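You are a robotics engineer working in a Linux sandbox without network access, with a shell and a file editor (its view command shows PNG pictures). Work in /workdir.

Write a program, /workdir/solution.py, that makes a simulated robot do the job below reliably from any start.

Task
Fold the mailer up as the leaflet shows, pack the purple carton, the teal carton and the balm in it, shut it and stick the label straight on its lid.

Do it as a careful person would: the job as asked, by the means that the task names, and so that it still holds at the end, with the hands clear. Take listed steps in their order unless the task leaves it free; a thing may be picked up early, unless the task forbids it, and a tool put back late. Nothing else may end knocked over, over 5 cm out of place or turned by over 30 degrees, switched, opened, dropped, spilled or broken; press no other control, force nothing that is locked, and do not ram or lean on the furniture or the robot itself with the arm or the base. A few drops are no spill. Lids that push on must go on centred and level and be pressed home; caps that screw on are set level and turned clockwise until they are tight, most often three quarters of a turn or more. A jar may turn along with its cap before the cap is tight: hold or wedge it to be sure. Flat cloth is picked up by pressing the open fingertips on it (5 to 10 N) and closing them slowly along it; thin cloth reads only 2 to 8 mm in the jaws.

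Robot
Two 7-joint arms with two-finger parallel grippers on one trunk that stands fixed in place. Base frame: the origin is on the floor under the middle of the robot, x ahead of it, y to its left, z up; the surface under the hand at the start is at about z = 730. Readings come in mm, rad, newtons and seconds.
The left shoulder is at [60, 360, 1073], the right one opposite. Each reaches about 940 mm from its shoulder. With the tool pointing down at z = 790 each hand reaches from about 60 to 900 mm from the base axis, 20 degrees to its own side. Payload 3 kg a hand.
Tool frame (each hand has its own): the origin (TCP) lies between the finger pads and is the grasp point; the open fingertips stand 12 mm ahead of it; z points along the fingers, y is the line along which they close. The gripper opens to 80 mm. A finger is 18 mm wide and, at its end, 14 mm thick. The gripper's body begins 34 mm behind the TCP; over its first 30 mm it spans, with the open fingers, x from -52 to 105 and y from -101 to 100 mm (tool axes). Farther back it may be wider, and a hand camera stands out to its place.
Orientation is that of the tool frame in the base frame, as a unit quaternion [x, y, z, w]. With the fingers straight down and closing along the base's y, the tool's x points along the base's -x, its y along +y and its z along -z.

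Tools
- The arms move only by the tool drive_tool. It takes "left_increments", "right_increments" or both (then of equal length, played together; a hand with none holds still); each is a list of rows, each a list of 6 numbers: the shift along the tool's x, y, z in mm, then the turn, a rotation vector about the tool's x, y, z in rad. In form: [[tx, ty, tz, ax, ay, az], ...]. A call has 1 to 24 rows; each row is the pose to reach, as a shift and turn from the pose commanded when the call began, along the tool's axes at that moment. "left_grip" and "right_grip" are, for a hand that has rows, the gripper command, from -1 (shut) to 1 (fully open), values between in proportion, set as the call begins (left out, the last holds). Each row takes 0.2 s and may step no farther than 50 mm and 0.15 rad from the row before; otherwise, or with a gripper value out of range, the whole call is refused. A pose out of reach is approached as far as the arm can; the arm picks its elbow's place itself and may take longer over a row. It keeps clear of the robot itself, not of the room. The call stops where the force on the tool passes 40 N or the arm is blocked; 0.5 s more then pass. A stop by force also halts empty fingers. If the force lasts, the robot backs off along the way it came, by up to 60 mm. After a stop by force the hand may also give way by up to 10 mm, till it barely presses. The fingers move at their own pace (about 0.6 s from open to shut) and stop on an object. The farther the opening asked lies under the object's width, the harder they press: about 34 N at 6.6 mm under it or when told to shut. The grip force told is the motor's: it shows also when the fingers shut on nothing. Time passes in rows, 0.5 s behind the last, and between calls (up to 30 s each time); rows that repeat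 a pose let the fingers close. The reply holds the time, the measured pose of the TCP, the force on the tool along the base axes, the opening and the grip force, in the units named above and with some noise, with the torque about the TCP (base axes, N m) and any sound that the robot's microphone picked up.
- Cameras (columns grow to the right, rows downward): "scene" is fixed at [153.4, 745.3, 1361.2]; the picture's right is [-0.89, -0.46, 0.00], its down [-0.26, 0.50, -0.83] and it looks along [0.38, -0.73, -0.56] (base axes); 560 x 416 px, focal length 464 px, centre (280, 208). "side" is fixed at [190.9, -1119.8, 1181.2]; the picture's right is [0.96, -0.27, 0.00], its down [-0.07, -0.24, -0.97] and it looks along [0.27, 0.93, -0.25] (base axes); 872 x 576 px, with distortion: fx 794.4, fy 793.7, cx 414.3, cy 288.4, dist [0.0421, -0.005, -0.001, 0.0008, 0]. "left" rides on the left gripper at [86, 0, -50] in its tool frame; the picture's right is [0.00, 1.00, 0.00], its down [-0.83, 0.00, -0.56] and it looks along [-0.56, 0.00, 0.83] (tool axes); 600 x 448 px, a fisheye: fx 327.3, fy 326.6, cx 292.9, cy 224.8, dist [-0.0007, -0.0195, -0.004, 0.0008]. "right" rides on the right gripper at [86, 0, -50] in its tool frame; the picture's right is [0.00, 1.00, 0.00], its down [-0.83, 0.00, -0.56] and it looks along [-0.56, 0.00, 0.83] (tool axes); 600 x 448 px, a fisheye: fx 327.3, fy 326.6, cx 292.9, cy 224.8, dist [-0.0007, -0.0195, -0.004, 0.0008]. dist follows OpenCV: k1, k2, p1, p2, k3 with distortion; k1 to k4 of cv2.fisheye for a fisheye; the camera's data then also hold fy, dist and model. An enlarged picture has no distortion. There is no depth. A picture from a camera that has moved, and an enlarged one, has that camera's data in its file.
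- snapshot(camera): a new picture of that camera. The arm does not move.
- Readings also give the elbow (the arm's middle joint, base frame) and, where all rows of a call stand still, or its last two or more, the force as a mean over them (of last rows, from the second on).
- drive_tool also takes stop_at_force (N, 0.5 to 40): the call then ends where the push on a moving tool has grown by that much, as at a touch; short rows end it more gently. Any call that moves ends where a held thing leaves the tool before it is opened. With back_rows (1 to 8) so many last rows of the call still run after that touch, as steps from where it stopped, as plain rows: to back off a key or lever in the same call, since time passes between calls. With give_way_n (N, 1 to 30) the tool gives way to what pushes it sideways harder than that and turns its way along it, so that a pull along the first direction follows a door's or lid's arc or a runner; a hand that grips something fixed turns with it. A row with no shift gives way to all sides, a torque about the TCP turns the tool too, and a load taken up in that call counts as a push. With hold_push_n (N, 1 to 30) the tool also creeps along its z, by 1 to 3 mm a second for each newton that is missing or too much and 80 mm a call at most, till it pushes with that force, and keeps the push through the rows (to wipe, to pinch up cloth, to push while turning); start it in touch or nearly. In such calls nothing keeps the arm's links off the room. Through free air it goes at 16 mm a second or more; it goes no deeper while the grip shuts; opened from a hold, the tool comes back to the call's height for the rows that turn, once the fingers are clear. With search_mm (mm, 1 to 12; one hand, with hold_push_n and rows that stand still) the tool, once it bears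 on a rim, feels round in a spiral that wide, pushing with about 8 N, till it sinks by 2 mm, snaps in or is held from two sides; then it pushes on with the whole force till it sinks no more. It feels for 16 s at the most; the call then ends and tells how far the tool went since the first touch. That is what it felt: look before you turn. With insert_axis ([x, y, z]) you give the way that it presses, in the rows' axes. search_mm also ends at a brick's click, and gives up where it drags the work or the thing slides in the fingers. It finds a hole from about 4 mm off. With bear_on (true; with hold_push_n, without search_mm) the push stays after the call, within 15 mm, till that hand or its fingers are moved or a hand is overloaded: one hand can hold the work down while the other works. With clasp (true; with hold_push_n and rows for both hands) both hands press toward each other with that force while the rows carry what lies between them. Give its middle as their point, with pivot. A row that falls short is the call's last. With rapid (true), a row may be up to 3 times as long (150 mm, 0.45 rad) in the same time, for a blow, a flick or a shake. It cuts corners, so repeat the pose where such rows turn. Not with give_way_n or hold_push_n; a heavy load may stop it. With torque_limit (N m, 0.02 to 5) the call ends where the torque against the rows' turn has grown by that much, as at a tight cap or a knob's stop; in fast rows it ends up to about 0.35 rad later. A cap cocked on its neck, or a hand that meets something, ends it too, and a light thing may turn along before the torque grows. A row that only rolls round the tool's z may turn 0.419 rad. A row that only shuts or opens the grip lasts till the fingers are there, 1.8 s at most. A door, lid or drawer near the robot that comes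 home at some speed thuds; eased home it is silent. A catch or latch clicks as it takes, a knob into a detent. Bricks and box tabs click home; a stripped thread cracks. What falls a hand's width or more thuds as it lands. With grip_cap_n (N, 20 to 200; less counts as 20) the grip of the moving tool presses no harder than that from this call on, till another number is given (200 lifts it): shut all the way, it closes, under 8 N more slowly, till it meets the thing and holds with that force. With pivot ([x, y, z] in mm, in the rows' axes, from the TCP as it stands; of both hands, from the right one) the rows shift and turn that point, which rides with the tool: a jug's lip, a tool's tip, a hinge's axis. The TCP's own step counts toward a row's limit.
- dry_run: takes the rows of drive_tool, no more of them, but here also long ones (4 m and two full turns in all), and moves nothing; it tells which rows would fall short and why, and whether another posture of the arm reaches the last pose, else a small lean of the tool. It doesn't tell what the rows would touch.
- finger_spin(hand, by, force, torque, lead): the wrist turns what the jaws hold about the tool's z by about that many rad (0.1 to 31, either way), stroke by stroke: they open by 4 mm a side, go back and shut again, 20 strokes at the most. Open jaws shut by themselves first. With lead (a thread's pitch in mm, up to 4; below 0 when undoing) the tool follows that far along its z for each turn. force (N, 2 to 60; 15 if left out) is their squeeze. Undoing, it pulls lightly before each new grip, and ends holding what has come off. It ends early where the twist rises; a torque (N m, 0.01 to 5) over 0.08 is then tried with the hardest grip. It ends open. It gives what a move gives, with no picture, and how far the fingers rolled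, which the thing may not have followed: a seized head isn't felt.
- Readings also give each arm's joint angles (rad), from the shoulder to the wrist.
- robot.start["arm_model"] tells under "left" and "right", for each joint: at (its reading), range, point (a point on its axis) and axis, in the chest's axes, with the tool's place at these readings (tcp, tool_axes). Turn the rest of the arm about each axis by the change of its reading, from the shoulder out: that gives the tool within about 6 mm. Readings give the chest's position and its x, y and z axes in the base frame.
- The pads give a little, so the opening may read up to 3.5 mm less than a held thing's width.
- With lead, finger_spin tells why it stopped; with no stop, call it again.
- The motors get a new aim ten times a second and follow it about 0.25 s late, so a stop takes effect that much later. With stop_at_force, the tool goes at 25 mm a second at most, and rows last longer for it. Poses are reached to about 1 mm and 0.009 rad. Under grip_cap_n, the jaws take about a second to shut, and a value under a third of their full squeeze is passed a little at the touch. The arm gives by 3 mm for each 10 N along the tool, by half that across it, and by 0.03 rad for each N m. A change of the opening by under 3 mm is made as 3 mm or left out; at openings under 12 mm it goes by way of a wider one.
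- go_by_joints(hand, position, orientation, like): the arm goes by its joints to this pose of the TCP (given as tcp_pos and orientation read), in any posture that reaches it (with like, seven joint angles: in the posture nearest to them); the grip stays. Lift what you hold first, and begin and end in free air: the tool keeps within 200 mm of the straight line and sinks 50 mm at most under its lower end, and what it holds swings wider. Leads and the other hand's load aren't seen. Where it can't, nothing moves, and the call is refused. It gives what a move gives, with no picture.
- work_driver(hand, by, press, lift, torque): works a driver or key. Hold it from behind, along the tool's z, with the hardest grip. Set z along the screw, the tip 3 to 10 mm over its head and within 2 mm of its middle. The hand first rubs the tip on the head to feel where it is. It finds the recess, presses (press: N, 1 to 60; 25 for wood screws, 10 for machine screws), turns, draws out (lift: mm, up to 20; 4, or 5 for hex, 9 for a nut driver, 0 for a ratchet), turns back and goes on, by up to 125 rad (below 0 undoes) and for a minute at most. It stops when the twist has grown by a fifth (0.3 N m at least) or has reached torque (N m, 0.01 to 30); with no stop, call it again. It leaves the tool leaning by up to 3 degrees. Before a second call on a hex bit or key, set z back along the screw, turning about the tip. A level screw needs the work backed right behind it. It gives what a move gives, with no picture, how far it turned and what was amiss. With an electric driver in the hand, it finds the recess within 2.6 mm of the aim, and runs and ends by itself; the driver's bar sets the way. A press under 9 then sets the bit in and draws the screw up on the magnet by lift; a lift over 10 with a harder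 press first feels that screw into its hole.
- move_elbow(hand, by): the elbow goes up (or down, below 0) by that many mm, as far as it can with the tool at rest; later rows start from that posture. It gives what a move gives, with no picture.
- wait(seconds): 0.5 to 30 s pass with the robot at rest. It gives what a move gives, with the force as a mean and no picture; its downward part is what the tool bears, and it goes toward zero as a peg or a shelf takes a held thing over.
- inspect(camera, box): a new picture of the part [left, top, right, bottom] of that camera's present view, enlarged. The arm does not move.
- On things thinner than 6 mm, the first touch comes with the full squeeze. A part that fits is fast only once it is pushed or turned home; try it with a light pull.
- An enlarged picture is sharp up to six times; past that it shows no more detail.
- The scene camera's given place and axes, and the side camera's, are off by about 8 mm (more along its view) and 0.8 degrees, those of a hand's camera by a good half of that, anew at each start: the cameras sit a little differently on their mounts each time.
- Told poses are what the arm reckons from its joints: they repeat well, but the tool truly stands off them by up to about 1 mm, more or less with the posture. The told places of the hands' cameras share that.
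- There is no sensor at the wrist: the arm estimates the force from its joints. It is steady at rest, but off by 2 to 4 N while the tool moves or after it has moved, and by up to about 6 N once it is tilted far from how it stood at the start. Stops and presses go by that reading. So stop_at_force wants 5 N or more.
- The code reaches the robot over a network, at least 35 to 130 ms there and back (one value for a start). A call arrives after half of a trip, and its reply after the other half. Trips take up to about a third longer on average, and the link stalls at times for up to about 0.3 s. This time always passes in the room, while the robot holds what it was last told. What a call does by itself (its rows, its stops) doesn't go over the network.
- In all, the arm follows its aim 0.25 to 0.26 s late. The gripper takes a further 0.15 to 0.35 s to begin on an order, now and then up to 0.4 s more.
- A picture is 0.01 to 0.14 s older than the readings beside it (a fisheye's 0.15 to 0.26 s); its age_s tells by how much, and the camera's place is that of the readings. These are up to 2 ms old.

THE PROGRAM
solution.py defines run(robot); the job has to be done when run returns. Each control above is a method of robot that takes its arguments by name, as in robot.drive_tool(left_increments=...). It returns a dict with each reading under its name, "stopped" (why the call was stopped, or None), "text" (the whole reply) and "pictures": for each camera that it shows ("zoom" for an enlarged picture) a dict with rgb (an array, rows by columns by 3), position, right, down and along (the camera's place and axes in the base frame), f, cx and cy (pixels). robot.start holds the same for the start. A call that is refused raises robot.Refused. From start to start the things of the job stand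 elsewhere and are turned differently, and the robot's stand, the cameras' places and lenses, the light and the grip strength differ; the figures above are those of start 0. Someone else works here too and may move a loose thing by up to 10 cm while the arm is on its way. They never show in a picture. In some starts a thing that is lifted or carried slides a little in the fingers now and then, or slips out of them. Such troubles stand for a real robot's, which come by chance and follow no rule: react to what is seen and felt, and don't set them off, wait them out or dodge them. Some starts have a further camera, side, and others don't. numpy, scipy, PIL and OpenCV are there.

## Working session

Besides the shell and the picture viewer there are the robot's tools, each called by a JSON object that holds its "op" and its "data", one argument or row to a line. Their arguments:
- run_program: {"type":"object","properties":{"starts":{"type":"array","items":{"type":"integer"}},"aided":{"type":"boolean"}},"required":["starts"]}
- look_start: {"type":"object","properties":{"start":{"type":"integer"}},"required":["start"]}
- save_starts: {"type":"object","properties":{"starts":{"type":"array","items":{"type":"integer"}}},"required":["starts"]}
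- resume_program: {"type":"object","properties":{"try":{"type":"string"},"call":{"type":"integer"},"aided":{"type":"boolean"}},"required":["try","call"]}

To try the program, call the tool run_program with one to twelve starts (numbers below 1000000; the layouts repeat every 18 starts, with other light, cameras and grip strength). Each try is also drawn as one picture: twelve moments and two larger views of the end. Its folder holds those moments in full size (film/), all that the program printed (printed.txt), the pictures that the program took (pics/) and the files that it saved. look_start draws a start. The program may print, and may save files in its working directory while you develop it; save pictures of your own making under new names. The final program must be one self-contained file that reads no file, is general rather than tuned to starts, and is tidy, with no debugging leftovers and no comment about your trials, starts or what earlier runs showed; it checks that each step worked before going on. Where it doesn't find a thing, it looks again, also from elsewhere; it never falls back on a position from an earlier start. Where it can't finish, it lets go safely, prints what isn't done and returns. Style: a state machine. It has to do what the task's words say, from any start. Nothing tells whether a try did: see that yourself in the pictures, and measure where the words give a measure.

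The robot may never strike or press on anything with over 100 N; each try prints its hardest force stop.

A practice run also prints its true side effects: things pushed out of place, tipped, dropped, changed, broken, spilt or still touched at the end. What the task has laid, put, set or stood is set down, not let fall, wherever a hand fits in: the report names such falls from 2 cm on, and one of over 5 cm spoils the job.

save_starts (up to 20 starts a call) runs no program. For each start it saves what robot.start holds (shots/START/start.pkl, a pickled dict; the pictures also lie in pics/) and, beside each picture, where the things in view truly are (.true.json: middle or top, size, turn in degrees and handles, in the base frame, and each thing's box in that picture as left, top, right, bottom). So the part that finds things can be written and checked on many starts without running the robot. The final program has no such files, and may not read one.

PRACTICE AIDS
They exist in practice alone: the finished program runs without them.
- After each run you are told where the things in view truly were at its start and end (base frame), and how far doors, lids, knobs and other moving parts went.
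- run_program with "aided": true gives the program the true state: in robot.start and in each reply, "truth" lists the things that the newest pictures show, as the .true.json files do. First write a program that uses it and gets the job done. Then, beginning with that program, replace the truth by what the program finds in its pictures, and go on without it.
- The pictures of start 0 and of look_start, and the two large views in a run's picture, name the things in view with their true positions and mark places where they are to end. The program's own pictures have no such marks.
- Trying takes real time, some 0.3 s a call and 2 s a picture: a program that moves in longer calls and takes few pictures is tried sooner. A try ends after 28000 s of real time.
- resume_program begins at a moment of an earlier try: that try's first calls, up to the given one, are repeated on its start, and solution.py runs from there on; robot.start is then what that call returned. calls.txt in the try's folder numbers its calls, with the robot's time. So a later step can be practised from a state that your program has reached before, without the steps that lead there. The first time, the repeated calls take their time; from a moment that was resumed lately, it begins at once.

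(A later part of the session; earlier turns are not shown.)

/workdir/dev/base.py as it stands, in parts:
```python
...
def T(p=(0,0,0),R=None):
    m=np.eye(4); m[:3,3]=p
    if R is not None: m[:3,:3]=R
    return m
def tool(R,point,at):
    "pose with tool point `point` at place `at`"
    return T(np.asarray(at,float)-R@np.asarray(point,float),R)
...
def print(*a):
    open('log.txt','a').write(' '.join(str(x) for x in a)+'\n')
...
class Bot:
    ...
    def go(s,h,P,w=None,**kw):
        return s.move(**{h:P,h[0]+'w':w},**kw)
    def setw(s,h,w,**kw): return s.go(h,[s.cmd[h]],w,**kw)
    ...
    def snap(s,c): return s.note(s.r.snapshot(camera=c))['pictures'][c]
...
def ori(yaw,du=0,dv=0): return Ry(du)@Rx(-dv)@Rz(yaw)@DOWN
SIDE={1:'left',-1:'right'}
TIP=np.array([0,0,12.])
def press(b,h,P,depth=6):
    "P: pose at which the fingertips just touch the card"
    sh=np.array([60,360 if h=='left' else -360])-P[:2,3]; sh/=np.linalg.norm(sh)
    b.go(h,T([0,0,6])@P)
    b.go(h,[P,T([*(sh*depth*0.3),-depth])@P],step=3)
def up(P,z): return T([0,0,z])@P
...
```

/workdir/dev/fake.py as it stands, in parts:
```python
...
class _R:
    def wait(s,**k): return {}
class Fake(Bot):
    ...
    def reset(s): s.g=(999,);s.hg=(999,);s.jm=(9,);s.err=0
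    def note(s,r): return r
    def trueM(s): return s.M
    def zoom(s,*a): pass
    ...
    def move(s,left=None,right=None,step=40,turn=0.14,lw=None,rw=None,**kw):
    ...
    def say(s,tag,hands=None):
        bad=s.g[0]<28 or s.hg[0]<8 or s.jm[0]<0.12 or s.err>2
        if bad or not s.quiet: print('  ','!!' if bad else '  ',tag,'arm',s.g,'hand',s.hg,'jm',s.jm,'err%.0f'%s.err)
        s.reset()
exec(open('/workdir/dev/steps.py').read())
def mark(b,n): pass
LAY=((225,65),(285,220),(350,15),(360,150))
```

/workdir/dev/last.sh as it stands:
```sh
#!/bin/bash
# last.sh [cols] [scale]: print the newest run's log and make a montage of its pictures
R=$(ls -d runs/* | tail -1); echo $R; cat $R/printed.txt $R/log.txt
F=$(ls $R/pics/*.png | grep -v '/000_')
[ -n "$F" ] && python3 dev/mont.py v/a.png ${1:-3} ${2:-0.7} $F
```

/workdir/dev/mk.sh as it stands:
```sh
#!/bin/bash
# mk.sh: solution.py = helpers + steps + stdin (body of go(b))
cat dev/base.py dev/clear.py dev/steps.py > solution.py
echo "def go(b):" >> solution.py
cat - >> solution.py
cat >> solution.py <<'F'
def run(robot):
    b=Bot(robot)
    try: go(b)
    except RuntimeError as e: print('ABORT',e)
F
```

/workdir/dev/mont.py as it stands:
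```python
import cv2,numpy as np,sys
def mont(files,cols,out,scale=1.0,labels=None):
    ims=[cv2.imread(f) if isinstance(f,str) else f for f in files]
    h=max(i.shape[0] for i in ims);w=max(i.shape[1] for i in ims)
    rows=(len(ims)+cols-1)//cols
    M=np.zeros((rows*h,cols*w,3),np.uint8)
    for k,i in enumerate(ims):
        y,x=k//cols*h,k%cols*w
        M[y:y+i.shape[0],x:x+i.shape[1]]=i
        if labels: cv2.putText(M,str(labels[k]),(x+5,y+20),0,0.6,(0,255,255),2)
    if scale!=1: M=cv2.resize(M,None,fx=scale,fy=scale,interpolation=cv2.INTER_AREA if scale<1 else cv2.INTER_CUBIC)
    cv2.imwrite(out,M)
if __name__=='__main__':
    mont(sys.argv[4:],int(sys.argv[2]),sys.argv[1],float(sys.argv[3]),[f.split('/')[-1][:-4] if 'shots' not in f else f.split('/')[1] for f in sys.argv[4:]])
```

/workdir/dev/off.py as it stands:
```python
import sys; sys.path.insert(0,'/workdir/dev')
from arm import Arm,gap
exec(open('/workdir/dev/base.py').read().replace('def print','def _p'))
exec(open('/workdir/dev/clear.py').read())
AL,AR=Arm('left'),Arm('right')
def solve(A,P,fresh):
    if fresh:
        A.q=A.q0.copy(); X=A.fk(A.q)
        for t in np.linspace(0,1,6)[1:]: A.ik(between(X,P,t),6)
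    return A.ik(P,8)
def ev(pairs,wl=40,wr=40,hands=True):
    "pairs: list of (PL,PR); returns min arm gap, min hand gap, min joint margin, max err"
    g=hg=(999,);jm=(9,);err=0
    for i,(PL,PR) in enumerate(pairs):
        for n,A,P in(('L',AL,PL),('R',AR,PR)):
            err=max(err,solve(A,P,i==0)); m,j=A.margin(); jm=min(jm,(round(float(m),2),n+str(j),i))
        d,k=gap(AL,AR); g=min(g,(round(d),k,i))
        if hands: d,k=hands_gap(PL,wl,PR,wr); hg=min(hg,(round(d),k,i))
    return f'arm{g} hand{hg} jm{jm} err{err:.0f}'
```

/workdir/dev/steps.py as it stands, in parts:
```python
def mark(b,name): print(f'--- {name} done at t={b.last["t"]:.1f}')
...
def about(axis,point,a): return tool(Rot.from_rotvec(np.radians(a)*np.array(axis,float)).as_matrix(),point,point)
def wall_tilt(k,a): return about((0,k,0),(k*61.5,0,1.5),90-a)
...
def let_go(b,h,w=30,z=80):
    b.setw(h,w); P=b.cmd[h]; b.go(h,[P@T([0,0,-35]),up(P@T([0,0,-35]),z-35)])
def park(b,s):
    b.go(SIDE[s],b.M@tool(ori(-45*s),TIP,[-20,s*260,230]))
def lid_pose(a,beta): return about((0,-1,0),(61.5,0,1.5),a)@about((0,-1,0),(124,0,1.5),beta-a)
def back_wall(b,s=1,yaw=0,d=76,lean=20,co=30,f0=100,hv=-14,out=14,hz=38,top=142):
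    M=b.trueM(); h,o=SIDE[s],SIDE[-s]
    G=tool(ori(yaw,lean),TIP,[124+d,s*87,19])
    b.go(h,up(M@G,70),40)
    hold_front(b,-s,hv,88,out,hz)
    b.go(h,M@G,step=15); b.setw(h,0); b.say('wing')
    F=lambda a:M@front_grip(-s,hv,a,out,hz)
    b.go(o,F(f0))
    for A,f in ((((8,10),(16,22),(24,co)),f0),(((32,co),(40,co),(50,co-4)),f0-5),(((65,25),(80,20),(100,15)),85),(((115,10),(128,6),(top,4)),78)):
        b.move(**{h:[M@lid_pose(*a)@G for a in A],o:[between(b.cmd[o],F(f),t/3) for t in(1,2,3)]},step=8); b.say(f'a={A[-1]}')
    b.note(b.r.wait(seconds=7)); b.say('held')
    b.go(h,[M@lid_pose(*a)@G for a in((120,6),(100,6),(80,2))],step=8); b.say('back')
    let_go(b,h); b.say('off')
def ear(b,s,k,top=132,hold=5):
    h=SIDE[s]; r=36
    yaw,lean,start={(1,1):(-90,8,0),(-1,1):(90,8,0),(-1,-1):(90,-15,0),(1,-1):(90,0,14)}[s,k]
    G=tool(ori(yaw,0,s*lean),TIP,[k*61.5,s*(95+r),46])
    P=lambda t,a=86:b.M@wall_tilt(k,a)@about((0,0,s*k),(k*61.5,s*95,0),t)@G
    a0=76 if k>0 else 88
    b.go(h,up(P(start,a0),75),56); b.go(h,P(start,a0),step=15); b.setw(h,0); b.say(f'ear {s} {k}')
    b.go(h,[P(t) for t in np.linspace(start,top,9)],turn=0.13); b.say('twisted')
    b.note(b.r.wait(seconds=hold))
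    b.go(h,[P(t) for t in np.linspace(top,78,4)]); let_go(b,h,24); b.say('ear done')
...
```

```bash
cd /workdir; ls runs/035_start0; for r in 031 033 034 035; do echo == $r; cat runs/${r}_start0/log.txt | cut -c1-200 | tail -14; done
```

```text
calls.txt
film
film.png
log.txt
pics
printed.txt
solution.py
== 031
[45] hold: LLW=96 | M 0,0,1 -90.0 t0 | L [38 42 16] d[-2.2 0.3 -7.9] F[ 0 -2 20] w40 | R [-106  -36   32] d[0.7 0.1 -0.9] F[-1  0 -1] w56
[47] in: LLW=96 | M 0,0,1 -90.0 t0 | L [38 42 16] d[-2.3 0.3 -7.9] F[ 0 -2 19] w40 | R [-98 -36  12] d[3.3 -0.4 -0.9] F[-5 -1  2] w56
[48] a=10: FW=8 LLW=96 | M 0,0,1 -89.0 t0 | L [38 42 16] d[-2.5 0.1 -7.9] F[ 0 -1 19] w40 | R [-96 -36  20] d[2.4 -0.0 0.6] F[-6 -2 -1] w57
  TEXT right hand out of reach, approached as far as the arm can: row 3 (row 3: the arm would meet the other arm; short by 3.0 mm and 0.0 rad)
ABORT reach
== 033
[45] hold: LLW=96 | M 0,0,1 -90.0 t0 | L [37 58 17] d[-1.5 1.0 -7.8] F[ 1 -4 23] w40 | R [-106  -44   31] d[0.1 0.2 -0.8] F[-1  0 -1] w56
[47] in: LLW=96 | M 0,0,1 -89.0 t0 | L [37 59 17] d[-1.7 0.5 -7.8] F[ 1 -3 23] w40 | R [-97 -43  11] d[2.2 -0.1 -0.6] F[-6 -1  1] w56
[48] a=10: FW=8 LLW=96 | M 0,0,1 -89.0 t0 | L [37 59 17] d[-1.7 0.5 -7.8] F[ 1 -3 23] w40 | R [-96 -43  20] d[2.3 -0.2 1.0] F[-5 -1 -1] w56
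[49] a=30: FW=25 LLW=96 | M 1,0,1 -89.0 t0 | L [38 59 18] d[-2.0 0.3 -7.9] F[ 1 -3 23] w40 | R [-91 -44  40] d[2.2 0.6 1.3] F[-4 -2 -3] w56
[51] a=60: FW=55 LLW=96 | M 1,0,1 -89.0 t0 | L [38 59 18] d[-2.0 0.3 -7.9] F[ 1 -3 23] w40 | R [-70 -43  66] d[2.6 0.1 -0.1] F[-5 -2  0] w56
[53] a=100: FW=87 | M 5,1,1 -86.0 t0 | L [38 60 17] d[-2.5 -1.0 -7.7] F[ 4  0 22] w40 | R [-32 -45  68] d[2.6 -0.1 -0.9] F[-6 -2  1] w57 !L:body/front wall -2, L:body/left front ear -0, R:finger/front
  TEXT stopped in row 6 (left hand): the force on the tool passed its limit at 40 N (the readings are from after the stop); the commanded pose is now the measured one
[55] a=130: FW=72 | M 24,8,2 -76.0 t0 | L [40 64 18] d[0.0 0.0 0.0] F[0 2 4] w40 | R [-19 -45  58] d[0.0 0.0 0.0] F[-1 -1 -1] w56 !R:finger/front wall -1
[57] a=160: FW=64 | M 44,14,1 -68.0 t0 | L [40 64 18] d[0.3 0.5 0.2] F[-1  2  5] w40 | R [  6 -45  38] d[-0.2 -0.4 -1.8] F[-2  0  0] w56 !R:body/front wall 1, R:finger/front wall -3
[65] rel: FW=45 LLW=96 | M 44,14,1 -68.0 t0 | L [39 64 18] d[0.8 0.3 0.4] F[-1  2  4] w40 | R [-60 -44  77] d[0.0 0.5 -1.1] F[ 0 -1  0] w56
[67] up: FW=45 LLW=96 | M 44,14,2 -68.0 t0 | L [ 36  58 117] d[1.9 1.2 0.3] F[-1  1  1] w40 | R [-60 -44 157] d[0.2 0.4 -1.1] F[ 0 -1  0] w56
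--- front done at t=66.7
== 034
[34] a=160: FW=147 RFE=-27 | M 2,0,1 -89.0 t0 | L [92 52 18] d[-3.3 -0.0 -7.8] F[ 4  2 17] w79 | R [  3 -44  44] d[3.6 -1.0 -8.7] F[-11  -3  20] w57 !L:body/front wall 3
[42] rel: FW=91 RFE=-34 | M 2,0,1 -89.0 t0 | L [92 52 18] d[-3.3 -0.0 -7.6] F[ 3  2 18] w79 | R [-59 -44  76] d[-1.0 0.3 0.2] F[-1  0  0] w56
[44] up: FW=91 LFE=-34 RFE=-34 | M 1,0,2 -88.0 t0 | L [ 92  51 118] d[-0.2 0.2 -0.0] F[-2  1  0] w80 | R [-60 -43 156] d[-0.5 -0.6 0.0] F[-2  1  0] w56
--- front done at t=43.6
[49] in:  | M 0,1,2 -88.0 t0 | L [199 111  15] d[-0.8 -5.1 -0.4] F[-1 12  4] w62 | R [ 200 -110   15] d[-1.7 4.5 -0.6] F[ -1 -13   6] w62
[51] s1: LLW=28 RLW=26 | M 0,1,2 -88.0 t0 | L [199 105  40] d[-0.7 -5.8 -1.0] F[-2 13  6] w62 | R [ 200 -104   39] d[-2.2 4.7 0.2] F[ -1 -12   4] w62 !HANDS body/body 11
[52] s1 off: LLW=10 RLW=9 | M -1,1,2 -88.0 t0 | L [198 119  62] d[0.2 -0.1 0.9] F[1 1 1] w60 | R [ 198 -118   62] d[-0.5 -0.8 1.0] F[-1 -1  0] w60
  TEXT stopped in row 14 (right hand): the force on the tool passed its limit at 40 N (the readings are from after the stop); the commanded pose is now the measured one
[56] ready: LLW=10 RLW=9 | M -1,1,2 -88.0 t0 | L [198 156  13] d[0.0 0.0 0.0] F[ 0  0 -1] w0 | R [ 199 -156   13] d[0.0 0.0 0.0] F[-1  0 -1] w10
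[59] 90: LLW=90 RLW=90 | M -1,1,2 -88.0 t0 | L [198  98  56] d[0.1 -0.1 0.0] F[0 3 1] w0 | R [197 -98  56] d[0.8 0.0 -0.4] F[ 0 -3  1] w0 !L:finger/left lid wing 4
[61] 170: LLW=172 RLW=172 | M 0,1,2 -88.0 t0 | L [198  58  20] d[-0.3 -0.1 -1.2] F[-1  2  3] w0 | R [198 -58  21] d[0.0 0.2 -1.7] F[-2 -1  3] w0
[64] held: LLW=172 RLW=172 | M 0,1,2 -88.0 t0 | L [198  58  20] d[-0.3 0.0 -1.0] F[-1  2  4] w0 | R [198 -58  21] d[0.0 0.1 -1.6] F[-1  0  3] w0
[66] rel: LLW=97 RLW=97 | M -1,1,2 -88.0 t0 | L [198 104  55] d[-0.0 0.4 -0.1] F[-1  2  0] w0 | R [ 198 -105   55] d[0.4 0.5 -0.4] F[ 0 -1  0] w0
--- wings done at t=66.4
== 035
[63] 170: LLW=172 RLW=172 | M -2,2,2 -89.0 t0 | L [199  57  21] d[-0.7 0.6 -1.3] F[-3  1  2] w0 | R [199 -57  21] d[-1.3 -1.1 -1.6] F[2 0 5] w0
[66] held: LLW=172 RLW=172 | M -2,2,2 -89.0 t0 | L [199  57  21] d[-0.7 0.6 -1.3] F[-3  0  2] w0 | R [199 -57  21] d[-1.3 -1.0 -1.6] F[2 0 5] w0
[68] rel: LLW=97 RLW=98 | M -2,2,2 -89.0 t0 | L [199 104  54] d[-0.7 -0.0 0.7] F[0 1 0] w0 | R [ 199 -103   55] d[-0.6 -1.1 -0.2] F[0 0 0] w0
--- wings done at t=69.2
[78] hold front: FW=80 RLW=98 | M 1,1,2 -89.0 t0 | L [-67 -30  36] d[-0.4 0.4 0.4] F[0 1 2] w3 | R [186 -86  94] d[-0.9 -0.8 0.8] F[ 0 -1  0] w40 !L:finger/front wall -1
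[81] wing: FW=80 RLW=90 | M 1,-0,2 -89.0 t0 | L [-67 -31  36] d[-0.4 0.5 0.4] F[0 0 1] w3 | R [186 -86  24] d[-1.2 -0.6 0.6] F[0 1 1] w3 !L:finger/front wall -1, R:body/right lid wing -0, R:finger/rig
[83] a=(24, 22): BW=8 FW=86 L=9 RLW=90 | M -2,0,8 -89.0 t6 | L [-69 -31  36] d[1.0 0.5 0.1] F[-5  0  2] w3 | R [169 -87  72] d[-2.1 -0.3 -0.7] F[5 0 0] w3 !L:finger/front wall -6, R:finger/right lid w
[85] a=(55, 25): BW=13 FW=94 L=7 RLW=90 ROW=2 | M -6,0,14 -90.0 t11 | L [-72 -30  36] d[4.0 0.3 0.2] F[-13   1   3] w3 | R [150 -89 103] d[-7.2 1.6 -3.0] F[13 -3  5] w3 !L:finger/front wall -10
[87] a=(100, 20): BW=86 FW=82 L=-60 RLW=90 | M -4,0,1 -89.0 t0 | L [-71 -30  36] d[3.2 0.2 0.3] F[-9  0  1] w3 | R [105 -87 112] d[-4.9 0.2 -5.8] F[ 8 -5 10] w3 !L:finger/front wall -1, R:body/right l
[88] a=(137, 4): BW=134 FW=81 L=-129 RLW=90 | M -1,1,2 -89.0 t0 | L [-68 -30  36] d[0.4 0.3 0.5] F[-4  1  0] w3 | R [ 75 -86  75] d[-0.4 -1.2 -3.4] F[ 0 -1  8] w3 !L:finger/front wall -0, R:body/right
[96] held: BW=134 FW=80 L=-130 RLW=90 | M 0,1,2 -89.0 t0 | L [-68 -30  36] d[-0.0 0.4 0.6] F[-3  0  0] w3 | R [ 76 -86  74] d[-0.6 -1.1 -2.4] F[ 1 -1  7] w3 !L:finger/front wall -0, R:body/right lid w
[99] back: BW=81 FW=80 L=-71 RLW=90 | M 0,1,2 -89.0 t0 | L [-67 -31  36] d[-0.4 0.7 0.6] F[-2  0  0] w3 | R [127 -86  97] d[-0.9 -1.5 -0.2] F[ 1 -1  1] w3 !L:finger/front wall -0, R:body/right lid win
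[101] off: BW=68 FW=80 L=-71 RLW=90 | M 1,1,2 -89.0 t0 | L [-67 -31  36] d[-0.6 0.6 0.7] F[-1  0  0] w3 | R [127 -86 176] d[-0.5 -0.7 0.7] F[ 2 -1 -1] w30 !L:finger/front wall -0
--- back done at t=100.8
```

```bash
cd /workdir; python3 - <<'E'
s=open('dev/steps.py').read()
a=s.index('def back_wall'); e=s.index('def ear(')
s=s[:a]+'''def back_wall(b,d=54,lean=16,hv=-35,top=150,hold=7):
    M=b.trueM(); h,o='left','right'
    G=tool(ori(0,lean),TIP,[124+d,87,17]); H=M@tool(ori(0,-6),[9,0,12],[-27,hv,3])
    b.move(left=up(M@G,80),right=up(H,100),lw=40,rw=80)
    b.go(o,up(H,10),step=20); press(b,o,H,10); b.say('hold')
    b.go(h,M@G,step=15); b.setw(h,0); b.say('wing')
    for A in ((8,16,24),(32,40,50),(65,80,100),(115,128,140),(top,)):
        b.go(h,[M@lid_pose(a,0)@G for a in A],step=8); b.say(f'a={A[-1]}')
    b.note(b.r.wait(seconds=hold)); b.say('held')
    b.go(h,[M@lid_pose(*a)@G for a in((130,0),(110,0),(90,0))],step=10); b.say('back')
    let_go(b,h); b.go(o,up(H,110)); b.say('off')
'''+s[e:]
open('dev/steps.py','w').write(s)
E
cat > /tmp/b.py <<'E'
exec(open('/workdir/dev/fake.py').read())
import sys
for kw in (dict(),dict(lean=24),dict(hv=-45)):
  print(kw)
  for edge,yc in LAY+((400,150),):
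    print(edge,yc); b=Fake(T([edge+110,yc,730]),True)
    b.move(left=b.M@tool(ori(-90),TIP,[199,104,85]),right=b.M@tool(ori(90),TIP,[199,-104,85])); b.reset()
    back_wall(b,**kw)
E
python3 /tmp/b.py
```

```text
{}
225 65
   !! a=140 arm (27, (5, 6)) hand (42, 'cam/body') jm (0.5, 'l4') err0
   !! a=150 arm (20, (5, 6)) hand (33, 'cam/body') jm (0.49, 'l4') err0
285 220
   !! hold arm (5, (5, 6)) hand (44, 'body/box') jm (0.66, 'r7') err0
   !! a=140 arm (14, (5, 6)) hand (42, 'cam/body') jm (0.54, 'l4') err0
   !! a=150 arm (6, (5, 6)) hand (33, 'cam/body') jm (0.53, 'l4') err0
   !! back arm (23, (5, 6)) hand (51, 'body/wrist') jm (0.57, 'l4') err0
350 15
   !! a=150 arm (23, (5, 6)) hand (32, 'cam/body') jm (0.96, 'l4') err0
360 150
   !! hold arm (14, (5, 6)) hand (44, 'body/box') jm (0.85, 'r7') err0
   !! a=140 arm (17, (5, 6)) hand (42, 'cam/body') jm (0.84, 'l4') err0
   !! a=150 arm (10, (5, 6)) hand (33, 'cam/body') jm (0.82, 'l4') err0
   !! back arm (26, (5, 6)) hand (51, 'body/wrist') jm (0.87, 'l4') err0
400 150
   !! hold arm (11, (5, 6)) hand (44, 'body/box') jm (0.82, 'r2') err0
   !! a=140 arm (17, (5, 6)) hand (42, 'cam/body') jm (0.99, 'l4') err0
   !! a=150 arm (9, (5, 6)) hand (33, 'cam/body') jm (0.97, 'l4') err0
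   !! back arm (26, (5, 6)) hand (51, 'body/wrist') jm (1.02, 'l4') err0
{'lean': 24}
225 65
285 220
   !! hold arm (7, (5, 6)) hand (46, 'body/box') jm (0.66, 'r7') err0
350 15
360 150
   !! hold arm (14, (5, 6)) hand (46, 'body/box') jm (0.85, 'r7') err0
400 150
   !! hold arm (11, (5, 6)) hand (46, 'body/box') jm (0.82, 'r2') err0
{'hv': -45}
225 65
285 220
   !! hold arm (10, (5, 6)) hand (48, 'body/box') jm (0.66, 'r7') err0
   !! a=140 arm (20, (5, 6)) hand (42, 'body/wrist') jm (0.54, 'l4') err0
   !! a=150 arm (13, (5, 6)) hand (35, 'body/wrist') jm (0.53, 'l4') err0
350 15
360 150
   !! hold arm (20, (5, 6)) hand (48, 'body/box') jm (0.85, 'r7') err0
   !! a=140 arm (24, (5, 6)) hand (43, 'body/wrist') jm (0.84, 'l4') err0
   !! a=150 arm (17, (5, 6)) hand (36, 'body/wrist') jm (0.82, 'l4') err0
400 150
   !! hold arm (17, (5, 6)) hand (48, 'body/box') jm (0.83, 'r2') err0
   !! a=140 arm (23, (5, 6)) hand (43, 'body/wrist') jm (0.99, 'l4') err0
   !! a=150 arm (16, (5, 6)) hand (36, 'body/wrist') jm (0.97, 'l4') err0
```

```bash
cd /workdir; sed -i 's/def back_wall(b,d=54,lean=16,hv=-35/def back_wall(b,d=74,lean=18,hv=-42/; s/\[124+d,87,17\]/[124+d,87,21]/' dev/steps.py; dev/mk.sh <<'E'
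    b.snap('scene'); b.trueM(); b.say('start')
    back_wall(b); park(b,1); park(b,-1); b.snap('scene'); b.say('end'); mark(b,'back')
    b.zoom('side',[40,0,50],450); b.zoom('scene',[40,0,50],450)
E
```

```text
(no output)
```

{"op": "resume_program", "data": {
  "try": "036_start0",
  "call": 35,
  "aided": true
}}

```text
start 0: the program ran to its end; ended at 104 s after 24 calls; force stops 2, the hardest at 41 N; side effects: none; picture: runs/039_start0/film.png
truly, at the start (base frame, mm): mailer middle [529.0, 147.0, 731.0], turned -106.0 degrees; purple carton middle [774.0, -134.0, 749.0], turned -12.0 degrees; mailer inside top [533.0, 146.0, 733.0], turned -106.0 degrees; teal carton middle [760.0, -189.0, 749.0], turned -15.0 degrees; balm middle [746.0, -244.0, 747.0], turned -18.0 degrees; label middle [410.0, -187.0, 805.0], turned -76.0 degrees; label feeder middle [447.0, -178.0, 767.0], turned -76.0 degrees; swatch stick middle [624.0, -368.0, 748.0], turned 89.0 degrees; swatch stick middle [658.0, -368.0, 748.0], turned 90.0 degrees; mailer front wall middle [440.0, 173.0, 731.0], turned to 0.0 degrees (shut 90.0, open 0.0); swatch stick middle [691.0, -368.0, 748.0], turned 91.0 degrees; mailer back wall middle [618.0, 121.0, 731.0], turned to -0.0 degrees (shut 90.0, open 0.0); mailer left outer wall middle [565.0, 272.0, 731.0], turned to 0.0 degrees (shut 90.0, open 0.0); mailer right outer wall middle [492.0, 23.0, 731.0], turned to 0.0 degrees (shut 90.0, open 0.0); mailer left front ear middle [475.0, 291.0, 731.0], turned to -0.0 degrees (shut 90.0, open 0.0); mailer right front ear middle [406.0, 56.0, 731.0], turned to -0.0 degrees (shut 90.0, open 0.0)
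truly, at the end (base frame, mm): mailer middle [439.0, 162.0, 732.0], turned -89.0 degrees; purple carton middle [774.0, -134.0, 749.0], turned -12.0 degrees; mailer inside top [443.0, 162.0, 733.0], turned -89.0 degrees; teal carton middle [760.0, -189.0, 749.0], turned -15.0 degrees; balm middle [746.0, -244.0, 747.0], turned -18.0 degrees; label middle [410.0, -187.0, 805.0], turned -76.0 degrees; label feeder middle [447.0, -178.0, 767.0], turned -76.0 degrees; mailer left inner wall middle [436.0, 361.0, 732.0], turned to -0.0 degrees (shut 90.0, open 0.0); mailer right inner wall middle [442.0, -37.0, 732.0], turned to -0.0 degrees (shut 90.0, open 0.0); mailer left front ear middle [368.0, 283.0, 761.0], turned to -12.1 degrees (shut 90.0, open 0.0); mailer left wall top middle [437.0, 327.0, 732.0], turned to 0.1 degrees (shut 90.0, open 0.0); mailer right wall top middle [441.0, -2.0, 732.0], turned to 0.1 degrees (shut 90.0, open 0.0); mailer right front ear middle [371.0, 40.0, 761.0], turned to -12.1 degrees (shut 90.0, open 0.0); mailer left outer wall middle [437.0, 292.0, 732.0], turned to -0.0 degrees (shut 90.0, open 0.0); mailer right outer wall middle [441.0, 32.0, 731.0], turned to -0.0 degrees (shut 90.0, open 0.0); mailer left back ear middle [529.0, 286.0, 735.0], turned to 1.1 degrees (shut 90.0, open 0.0)
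truly, parts that move: mailer front wall turns from 90 (shut) to 0 (open) degrees: 0 at the start, 0 to 88.9 on the way, 85.4 at the end; mailer back wall turns from 90 (shut) to 0 (open) degrees: -0 at the start, -0 to 23.4 on the way, 5.1 at the end; mailer left outer wall turns from 90 (shut) to 0 (open) degrees: 0 at the start, 0 to 0 on the way, -0 at the end; mailer right outer wall turns from 90 (shut) to 0 (open) degrees: 0 at the start, 0 to 0.4 on the way, -0 at the end; mailer left front ear turns from 90 (shut) to 0 (open) degrees: -0 at the start, -12.1 to -0 on the way, -12.1 at the end; mailer right front ear turns from 90 (shut) to 0 (open) degrees: -0 at the start, -12.1 to -0 on the way, -12.1 at the end; mailer right lid wing turns from 90 (shut) to 0 (open) degrees: 97.1 at the start, 96.9 to 97.1 on the way, 96.9 at the end; mailer left lid wing turns from 90 (shut) to 0 (open) degrees: 96.8 at the start, 88.8 to 96.8 on the way, 90.1 at the end
```

```bash
cd /workdir; dev/last.sh 2 0.8 | cut -c1-330
```

```text
runs/039_start0
[66] start: LLW=97 RLW=97 | M 0,0,2 -89.0 t0 | L [199 104  95] d[0.0 0.0 0.0] F[-1  2  0] w0 | R [ 200 -103   95] d[0.0 0.0 0.0] F[0 0 0] w0
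[74] hold: FW=85 LLW=97 RFE=-12 | M 0,1,1 -89.0 t0 | L [201  87 113] d[0.4 -0.5 -0.5] F[0 0 0] w40 | R [-19 -43  16] d[-2.1 -1.6 -10.1] F[-1 -4 23] w80 !R:cam/front wall 4
[77] wing: FW=85 LLW=90 RFE=-12 | M 0,1,1 -89.0 t0 | L [201  87  32] d[0.4 -0.2 0.1] F[ 2 -1 -1] w3 | R [-19 -43  16] d[-2.1 -1.7 -10.1] F[-1 -4 22] w80 !L:finger/left lid wing -1, R:cam/front wall 4
[79] a=24: BW=12 FW=85 LLW=90 L=-7 RFE=-12 | M 0,1,3 -89.0 t1 | L [196  87  57] d[0.6 -0.3 0.5] F[-1 -1 -6] w3 | R [-19 -42  17] d[-2.0 -1.9 -10.9] F[-1 -4 24] w80 !L:finger/left lid wing -1
[81] a=50: BW=23 FW=85 LLW=90 L=-4 RFE=-12 | M 0,1,2 -89.0 t0 | L [181  88  82] d[-1.5 -0.7 -1.3] F[ 2  2 -5] w3 | R [-19 -42  16] d[-1.8 -2.1 -10.2] F[ 0 -2 21] w80 !L:body/left lid wing 4, L:finger/left lid wing -0, R:cam/front wall 4
  TEXT stopped in row 9 (right hand): the force on the tool passed its limit at 40 N (the readings are from after the stop); the commanded pose is now the measured one
[83] a=100: BW=20 FW=85 LLW=90 L=29 RFE=-12 | M -3,1,2 -88.0 t1 | L [139  90 104] d[0.0 0.0 0.0] F[0 0 1] w3 | R [-20 -42  17] d[0.0 0.0 0.0] F[0 1 0] w80 !L:box/tuck flap 3, L:finger/left lid wing -1
[85] a=140: FW=89 LLW=89 L=51 RFE=-12 | M -46,-4,2 -88.0 t0 | L [98 87 80] d[-6.7 -0.3 -7.1] F[ 9  2 18] w3 | R [-20 -43  17] d[0.0 0.2 0.3] F[-1  0  2] w80 !L:box/tuck flap -1, L:finger/left lid wing -1, R:cam/front wall -6
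  TEXT stopped in row 2 (left hand): the force on the tool passed its limit at 41 N (the readings are from after the stop); the commanded pose is now the measured one
[87] a=150: BW=3 FW=89 LLW=89 L=48 RFE=-12 | M -46,-3,2 -88.0 t1 | L [99 87 82] d[0.0 0.0 0.0] F[2 1 4] w3 | R [-21 -43  17] d[0.0 0.0 0.0] F[-1 -1  3] w80 !L:box/tuck flap -1, L:finger/left lid wing -0, R:cam/front wall -6
[94] held: BW=3 FW=89 LLW=89 L=48 RFE=-12 | M -47,-3,2 -88.0 t1 | L [98 87 82] d[0.3 0.1 -0.1] F[2 2 3] w3 | R [-21 -43  17] d[-0.0 -0.3 -0.2] F[-1 -1  2] w80 !L:box/tuck flap -2, L:finger/left lid wing -0, R:cam/front wall -7
[96] back: BW=12 FW=85 LLW=90 L=37 RFE=-12 | M -9,1,2 -89.0 t0 | L [138  87  93] d[1.6 -0.3 1.5] F[ 0  1 -1] w3 | R [-21 -43  17] d[-0.0 -0.2 0.0] F[0 0 1] w80 !L:box/tuck flap 2, L:finger/left lid wing -1, R:cam/front wall 4
[100] off: BW=5 FW=85 LLW=90 L=20 RFE=-12 | M -10,0,2 -89.0 t0 | L [147  88 172] d[2.9 -0.5 1.5] F[ 0 -1  0] w30 | R [-19 -42 126] d[0.0 0.1 -0.5] F[ 0  1 -1] w80
[104] end: LFE=-12 RFE=-12 | M -10,0,2 -89.0 t0 | L [-24 260 237] d[3.7 -0.2 5.2] F[-1  0  2] w30 | R [ -20 -259  242] d[-0.4 -1.0 0.0] F[0 2 1] w80
--- back done at t=104.0
```

```bash
cd /workdir; sed -i 's/def back_wall(b,d=74,lean=18,hv=-42/def back_wall(b,d=52,lean=24,hv=-42/' dev/steps.py; dev/mk.sh <<'E'
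    b.snap('scene'); b.trueM(); b.say('start')
    back_wall(b); park(b,1); park(b,-1); b.snap('scene'); b.say('end'); mark(b,'back')
    b.zoom('side',[40,0,50],450); b.zoom('scene',[40,0,50],450)
E
```

```text
(no output)
```

{"op": "resume_program", "data": {
  "try": "036_start0",
  "call": 35,
  "aided": true
}}

```text
start 0: the program ran to its end; ended at 104 s after 24 calls; force stops 0; side effects: none; picture: runs/040_start0/film.png
truly, at the start (base frame, mm): mailer middle [529.0, 147.0, 731.0], turned -106.0 degrees; purple carton middle [774.0, -134.0, 749.0], turned -12.0 degrees; mailer inside top [533.0, 146.0, 733.0], turned -106.0 degrees; teal carton middle [760.0, -189.0, 749.0], turned -15.0 degrees; balm middle [746.0, -244.0, 747.0], turned -18.0 degrees; label middle [410.0, -187.0, 805.0], turned -76.0 degrees; label feeder middle [447.0, -178.0, 767.0], turned -76.0 degrees; swatch stick middle [624.0, -368.0, 748.0], turned 89.0 degrees; swatch stick middle [658.0, -368.0, 748.0], turned 90.0 degrees; mailer front wall middle [440.0, 173.0, 731.0], turned to 0.0 degrees (shut 90.0, open 0.0); swatch stick middle [691.0, -368.0, 748.0], turned 91.0 degrees; mailer back wall middle [618.0, 121.0, 731.0], turned to -0.0 degrees (shut 90.0, open 0.0); mailer left outer wall middle [565.0, 272.0, 731.0], turned to 0.0 degrees (shut 90.0, open 0.0); mailer right outer wall middle [492.0, 23.0, 731.0], turned to 0.0 degrees (shut 90.0, open 0.0); mailer left front ear middle [475.0, 291.0, 731.0], turned to -0.0 degrees (shut 90.0, open 0.0); mailer right front ear middle [406.0, 56.0, 731.0], turned to -0.0 degrees (shut 90.0, open 0.0)
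truly, at the end (base frame, mm): mailer middle [448.0, 162.0, 732.0], turned -89.0 degrees; purple carton middle [774.0, -134.0, 749.0], turned -12.0 degrees; mailer inside top [452.0, 162.0, 733.0], turned -89.0 degrees; teal carton middle [760.0, -189.0, 749.0], turned -15.0 degrees; balm middle [746.0, -244.0, 747.0], turned -18.0 degrees; label middle [410.0, -187.0, 805.0], turned -76.0 degrees; label feeder middle [447.0, -178.0, 767.0], turned -76.0 degrees; mailer right inner wall middle [452.0, -37.0, 732.0], turned to -0.0 degrees (shut 90.0, open 0.0); mailer left inner wall middle [444.0, 361.0, 732.0], turned to -0.0 degrees (shut 90.0, open 0.0); mailer right front ear middle [381.0, 39.0, 761.0], turned to -12.1 degrees (shut 90.0, open 0.0); mailer right wall top middle [451.0, -3.0, 732.0], turned to 0.1 degrees (shut 90.0, open 0.0); mailer left front ear middle [376.0, 283.0, 761.0], turned to -12.1 degrees (shut 90.0, open 0.0); mailer left wall top middle [445.0, 327.0, 732.0], turned to 0.1 degrees (shut 90.0, open 0.0); mailer right back ear middle [522.0, 41.0, 760.0], turned to -1.0 degrees (shut 90.0, open 0.0); mailer left back ear middle [517.0, 286.0, 760.0], turned to -1.0 degrees (shut 90.0, open 0.0); mailer right outer wall middle [451.0, 32.0, 732.0], turned to 0.1 degrees (shut 90.0, open 0.0)
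truly, parts that move: mailer front wall turns from 90 (shut) to 0 (open) degrees: 0 at the start, 0 to 85.3 on the way, 85.3 at the end; mailer back wall turns from 90 (shut) to 0 (open) degrees: -0 at the start, -0 to 138.6 on the way, 71.7 at the end; mailer left outer wall turns from 90 (shut) to 0 (open) degrees: 0 at the start, 0 to 0 on the way, 0 at the end; mailer right outer wall turns from 90 (shut) to 0 (open) degrees: 0 at the start, 0 to 0.9 on the way, 0.1 at the end; mailer left front ear turns from 90 (shut) to 0 (open) degrees: -0 at the start, -12.1 to -0 on the way, -12.1 at the end; mailer right front ear turns from 90 (shut) to 0 (open) degrees: -0 at the start, -12.1 to -0 on the way, -12.1 at the end; mailer right lid wing turns from 90 (shut) to 0 (open) degrees: 97.1 at the start, 97 to 97.1 on the way, 97 at the end; mailer left lid wing turns from 90 (shut) to 0 (open) degrees: 96.8 at the start, 90.1 to 96.8 on the way, 90.3 at the end
```

```bash
cd /workdir; dev/last.sh 2 0.8 | cut -c1-330
```

```text
runs/040_start0
[66] start: LLW=97 RLW=97 | M 0,0,2 -89.0 t0 | L [199 104  95] d[0.0 0.0 0.0] F[-1  2  0] w0 | R [ 200 -103   95] d[0.0 0.0 0.0] F[0 0 0] w0
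[74] hold: FW=85 LLW=97 RFE=-12 | M 0,0,1 -89.0 t0 | L [181  88 112] d[0.0 -0.6 -0.1] F[1 0 0] w40 | R [-19 -42  16] d[-1.8 -1.9 -10.1] F[-1 -2 21] w80 !R:cam/front wall 4
[77] wing: FW=85 LLW=90 RFE=-12 | M 0,1,1 -89.0 t0 | L [181  87  32] d[0.3 -0.2 -0.1] F[ 1 -1  0] w3 | R [-19 -42  16] d[-1.8 -2.0 -10.1] F[-1 -2 21] w80 !L:body/left lid wing -2, L:finger/left lid wing -1, R:cam/front wall 4
[79] a=24: BW=12 FW=85 LLW=90 L=-10 RFE=-12 | M 0,1,4 -89.0 t2 | L [175  88  57] d[0.3 -0.8 0.3] F[ 0 -2 -7] w3 | R [-20 -42  17] d[-1.5 -2.2 -11.5] F[-2 -3 26] w80 !L:finger/left lid wing -0
[81] a=50: BW=33 FW=85 LLW=91 L=-29 RFE=-12 | M -1,1,5 -88.0 t3 | L [162  89  82] d[-3.5 -2.4 -2.0] F[ 8  4 -6] w3 | R [-20 -42  18] d[-0.8 -2.6 -11.8] F[-3 -3 26] w80 !L:finger/left lid wing -1
[83] a=100: BW=89 FW=85 LLW=91 L=-84 RFE=-12 | M -1,1,1 -88.0 t0 | L [112  89 101] d[-4.8 -2.0 -7.4] F[8 3 9] w3 | R [-21 -42  16] d[-0.6 -2.4 -10.4] F[-2 -2 22] w80 !L:body/left lid wing -3, L:finger/left lid wing -1
[85] a=140: BW=133 FW=85 LLW=91 L=-133 RFE=-12 RLW=97 | M -1,1,1 -88.0 t0 | L [72 88 78] d[-1.2 -1.5 -6.3] F[1 3 8] w3 | R [-21 -42  16] d[-0.6 -2.4 -10.4] F[-2 -2 22] w80 !L:body/left lid wing -2, L:finger/left lid wing -1
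[86] a=150: BW=139 FW=85 LBE=-7 LLW=91 L=-140 RBE=-7 RFE=-12 RLW=97 | M -1,1,1 -88.0 t0 | L [69 88 72] d[-4.3 -1.4 -9.2] F[ 6  4 14] w3 | R [-21 -42  16] d[-0.6 -2.4 -10.4] F[-2 -1 22] w80 !L:body/left lid wing -1, L:finger/left lid wing -1
[94] held: BW=139 FW=85 LBE=-8 LLW=91 L=-140 RBE=-8 RFE=-12 RLW=97 | M -1,1,1 -88.0 t0 | L [69 88 72] d[-4.3 -1.3 -9.1] F[ 6  4 13] w3 | R [-21 -42  16] d[-0.6 -2.4 -10.4] F[-2 -2 22] w80 !L:body/left lid wing -1, L:finger/left lid wing -1
[96] back: BW=89 FW=85 LLW=90 L=-90 RFE=-12 | M 0,1,2 -89.0 t0 | L [119  87  94] d[-0.4 -0.3 0.2] F[ 2  1 -7] w3 | R [-20 -42  16] d[-1.1 -2.1 -10.4] F[-1 -2 22] w80 !L:body/left lid wing -1, L:finger/left lid wing -0
[100] off: BW=72 FW=85 LLW=90 L=-88 RFE=-12 RLW=97 | M -1,0,2 -89.0 t0 | L [133  88 171] d[-0.6 -0.6 0.1] F[ 2  0 -2] w30 | R [-20 -43 125] d[0.7 0.8 1.3] F[0 1 0] w80
[104] end: LFE=-12 RFE=-12 | M -1,0,2 -89.0 t0 | L [-19 260 243] d[-0.5 0.2 -1.1] F[0 1 2] w30 | R [ -21 -260  240] d[0.9 0.3 1.7] F[0 2 0] w80
--- back done at t=103.7
```

```bash
cd /workdir; python3 - <<'E'
s=open('dev/steps.py').read()
a=s.index('def ear(')
s=s[:a]+'''def hold_side(b,s):
    H=b.M@tool(ori(-90*s,0,-s*6),[-9,0,12],[0,s*183,3]); h=SIDE[s]
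    b.go(h,[up(H,110),up(H,12)],80); press(b,h,H,8); b.say('hold side'); return H
def ear(b,s,k,top=140,hold=5,a0=None):
    h=SIDE[s]; r=34
    yaw,lean,start={(1,1):(-90,12,0),(-1,1):(90,12,0),(-1,-1):(90,0,-4),(1,-1):(90,0,14)}[s,k]
    G=tool(ori(yaw,0,s*lean),TIP,[k*61.5,s*(95+r),40])
    P=lambda t,a=87:b.M@wall_tilt(k,a)@about((0,0,s*k),(k*61.5,s*95,0),t)@G
    a0=a0 or (76 if k>0 else 86)
    b.go(h,up(P(start,a0),75),60); b.go(h,P(start,a0),step=15); b.setw(h,0); b.say(f'ear {s} {k}')
    b.go(h,[P(t) for t in np.linspace(start,top,9)],turn=0.13); b.say('twisted')
    b.note(b.r.wait(seconds=hold))
    b.go(h,[P(t) for t in np.linspace(top,84,4)]); let_go(b,h,24); b.say('ear done')
def ears(b,s):
    H=hold_side(b,-s); ear(b,s,-1); ear(b,s,1); b.go(SIDE[-s],up(H,110))
'''
open('dev/steps.py','w').write(s)
E
cat > /tmp/b.py <<'E'
exec(open('/workdir/dev/fake.py').read())
import sys
for dx in (110,200):
  for edge,yc in LAY+((400,150),):
    print(edge+dx,yc); b=Fake(T([edge+dx,yc,730]),True)
    park(b,1); park(b,-1); b.reset()
    ears(b,-1); park(b,1); ears(b,1)
E
python3 /tmp/b.py
```

```text
335 65
   !! hold side arm (323, (5, 7)) hand (292, 'wrist/body') jm (0.0, 'l4') err41
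   !! ear -1 -1 arm (216, (6, 7)) hand (204, 'wrist/box') jm (0.08, 'r4') err0
   !! twisted arm (112, (6, 6)) hand (96, 'wrist/wrist') jm (0.0, 'r7') err13
   !! ear done arm (112, (6, 6)) hand (96, 'wrist/wrist') jm (0.0, 'r7') err12
   !! hold side arm (174, (5, 6)) hand (128, 'box/body') jm (0.0, 'l4') err41
   !! ear 1 -1 arm (177, (7, 6)) hand (154, 'cam/wrist') jm (0.0, 'l4') err123
   !! twisted arm (154, (6, 6)) hand (112, 'body/wrist') jm (0.0, 'l4') err21
   !! ear done arm (154, (6, 6)) hand (113, 'body/wrist') jm (0.01, 'l4') err0
   !! ear 1 1 arm (171, (5, 6)) hand (135, 'body/wrist') jm (0.03, 'l4') err0
   !! ear done arm (113, (6, 6)) hand (97, 'wrist/wrist') jm (0.05, 'l7') err0
395 220
   !! hold side arm (267, (4, 6)) hand (292, 'wrist/body') jm (0.11, 'l4') err0
   !! twisted arm (83, (5, 6)) hand (95, 'wrist/wrist') jm (0.0, 'r7') err5
   !! ear done arm (83, (5, 6)) hand (95, 'wrist/wrist') jm (0.0, 'r7') err5
   !! ear 1 -1 arm (158, (5, 6)) hand (155, 'cam/wrist') jm (0.0, 'l4') err94
   !! twisted arm (151, (5, 6)) hand (112, 'body/wrist') jm (0.0, 'l4') err29
   !! ear done arm (133, (5, 6)) hand (114, 'body/wrist') jm (0.0, 'l4') err14
   !! ear 1 1 arm (148, (5, 6)) hand (136, 'body/wrist') jm (0.03, 'l4') err0
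   !! ear done arm (91, (5, 6)) hand (97, 'wrist/wrist') jm (0.09, 'l4') err0
460 15
   !! ear 1 -1 arm (213, (7, 6)) hand (154, 'cam/wrist') jm (0.0, 'l7') err11
   !! twisted arm (153, (6, 6)) hand (111, 'body/wrist') jm (0.0, 'l7') err2
470 150
   !! ear done arm (112, (6, 6)) hand (96, 'wrist/wrist') jm (0.11, 'r7') err0
510 150
425 65
   !! twisted arm (112, (6, 6)) hand (96, 'wrist/wrist') jm (0.08, 'r7') err0
   !! ear done arm (112, (6, 6)) hand (96, 'wrist/wrist') jm (0.07, 'r7') err0
   !! ear 1 -1 arm (213, (7, 6)) hand (154, 'cam/wrist') jm (0.0, 'l7') err8
   !! twisted arm (153, (6, 6)) hand (111, 'body/wrist') jm (0.02, 'l7') err0
485 220
550 15
   !! ear 1 -1 arm (213, (7, 6)) hand (154, 'cam/wrist') jm (0.05, 'l7') err0
   !! twisted arm (153, (6, 6)) hand (111, 'body/wrist') jm (0.08, 'l7') err0
560 150
600 150
```

```bash
cd /workdir; tail -6 runs/040_start0/calls.txt; dev/mk.sh <<'E'
    b.snap('scene'); b.trueM(); b.say('start')
    ears(b,-1); park(b,-1); b.snap('scene'); b.trueM(); ears(b,1); park(b,1); park(b,-1); b.snap('scene'); b.say('end'); mark(b,'ears')
    b.zoom('side',[40,0,50],450); b.zoom('scene',[40,0,50],450)
E
```

```text
54 103.7 s drive_tool
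55 103.7 s snapshot
56 103.8 s snapshot
57 103.9 s inspect
58 104.0 s snapshot
59 104.0 s inspect
```

{"op": "resume_program", "data": {
  "try": "040_start0",
  "call": 54,
  "aided": true
}}

```text
start 0: the program ran to its end; ended at 213 s after 54 calls; force stops 0; side effects: none; picture: runs/041_start0/film.png
truly, at the start (base frame, mm): mailer middle [529.0, 147.0, 731.0], turned -106.0 degrees; purple carton middle [774.0, -134.0, 749.0], turned -12.0 degrees; mailer inside top [533.0, 146.0, 733.0], turned -106.0 degrees; teal carton middle [760.0, -189.0, 749.0], turned -15.0 degrees; balm middle [746.0, -244.0, 747.0], turned -18.0 degrees; label middle [410.0, -187.0, 805.0], turned -76.0 degrees; label feeder middle [447.0, -178.0, 767.0], turned -76.0 degrees; swatch stick middle [624.0, -368.0, 748.0], turned 89.0 degrees; swatch stick middle [658.0, -368.0, 748.0], turned 90.0 degrees; mailer front wall middle [440.0, 173.0, 731.0], turned to 0.0 degrees (shut 90.0, open 0.0); swatch stick middle [691.0, -368.0, 748.0], turned 91.0 degrees; mailer back wall middle [618.0, 121.0, 731.0], turned to -0.0 degrees (shut 90.0, open 0.0); mailer left outer wall middle [565.0, 272.0, 731.0], turned to 0.0 degrees (shut 90.0, open 0.0); mailer right outer wall middle [492.0, 23.0, 731.0], turned to 0.0 degrees (shut 90.0, open 0.0); mailer left front ear middle [475.0, 291.0, 731.0], turned to -0.0 degrees (shut 90.0, open 0.0); mailer right front ear middle [406.0, 56.0, 731.0], turned to -0.0 degrees (shut 90.0, open 0.0)
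truly, at the end (base frame, mm): mailer middle [448.0, 162.0, 732.0], turned -89.0 degrees; purple carton middle [774.0, -134.0, 749.0], turned -12.0 degrees; mailer inside top [452.0, 162.0, 733.0], turned -89.0 degrees; teal carton middle [760.0, -189.0, 749.0], turned -15.0 degrees; balm middle [746.0, -244.0, 747.0], turned -18.0 degrees; label middle [410.0, -187.0, 805.0], turned -76.0 degrees; label feeder middle [447.0, -178.0, 767.0], turned -76.0 degrees; mailer right inner wall middle [451.0, -38.0, 732.0], turned to 0.2 degrees (shut 90.0, open 0.0); mailer left inner wall middle [445.0, 361.0, 732.0], turned to 0.2 degrees (shut 90.0, open 0.0); mailer right wall top middle [451.0, -3.0, 732.0], turned to 0.2 degrees (shut 90.0, open 0.0); mailer left wall top middle [446.0, 326.0, 732.0], turned to -0.2 degrees (shut 90.0, open 0.0); mailer right front ear middle [413.0, 62.0, 764.0], turned to 80.8 degrees (shut 90.0, open 0.0); mailer left front ear middle [410.0, 260.0, 764.0], turned to 80.7 degrees (shut 90.0, open 0.0); mailer right back ear middle [494.0, 63.0, 769.0], turned to 81.7 degrees (shut 90.0, open 0.0); mailer left back ear middle [492.0, 261.0, 769.0], turned to 81.4 degrees (shut 90.0, open 0.0); mailer right outer wall middle [450.0, 32.0, 732.0], turned to -0.0 degrees (shut 90.0, open 0.0)
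truly, parts that move: mailer front wall turns from 90 (shut) to 0 (open) degrees: 0 at the start, 0 to 87.4 on the way, 86 at the end; mailer back wall turns from 90 (shut) to 0 (open) degrees: -0 at the start, -0 to 138.6 on the way, 72.1 at the end; mailer left outer wall turns from 90 (shut) to 0 (open) degrees: 0 at the start, -0.6 to 0.5 on the way, 0.5 at the end; mailer right outer wall turns from 90 (shut) to 0 (open) degrees: 0 at the start, -1.6 to 0.9 on the way, -0 at the end; mailer left front ear turns from 90 (shut) to 0 (open) degrees: -0 at the start, -12.1 to 138.2 on the way, 80.7 at the end; mailer right front ear turns from 90 (shut) to 0 (open) degrees: -0 at the start, -12.1 to 138.4 on the way, 80.8 at the end; mailer right lid wing turns from 90 (shut) to 0 (open) degrees: 97.1 at the start, 96.9 to 97.1 on the way, 96.9 at the end; mailer left lid wing turns from 90 (shut) to 0 (open) degrees: 96.8 at the start, 90.1 to 96.8 on the way, 90.3 at the end
```

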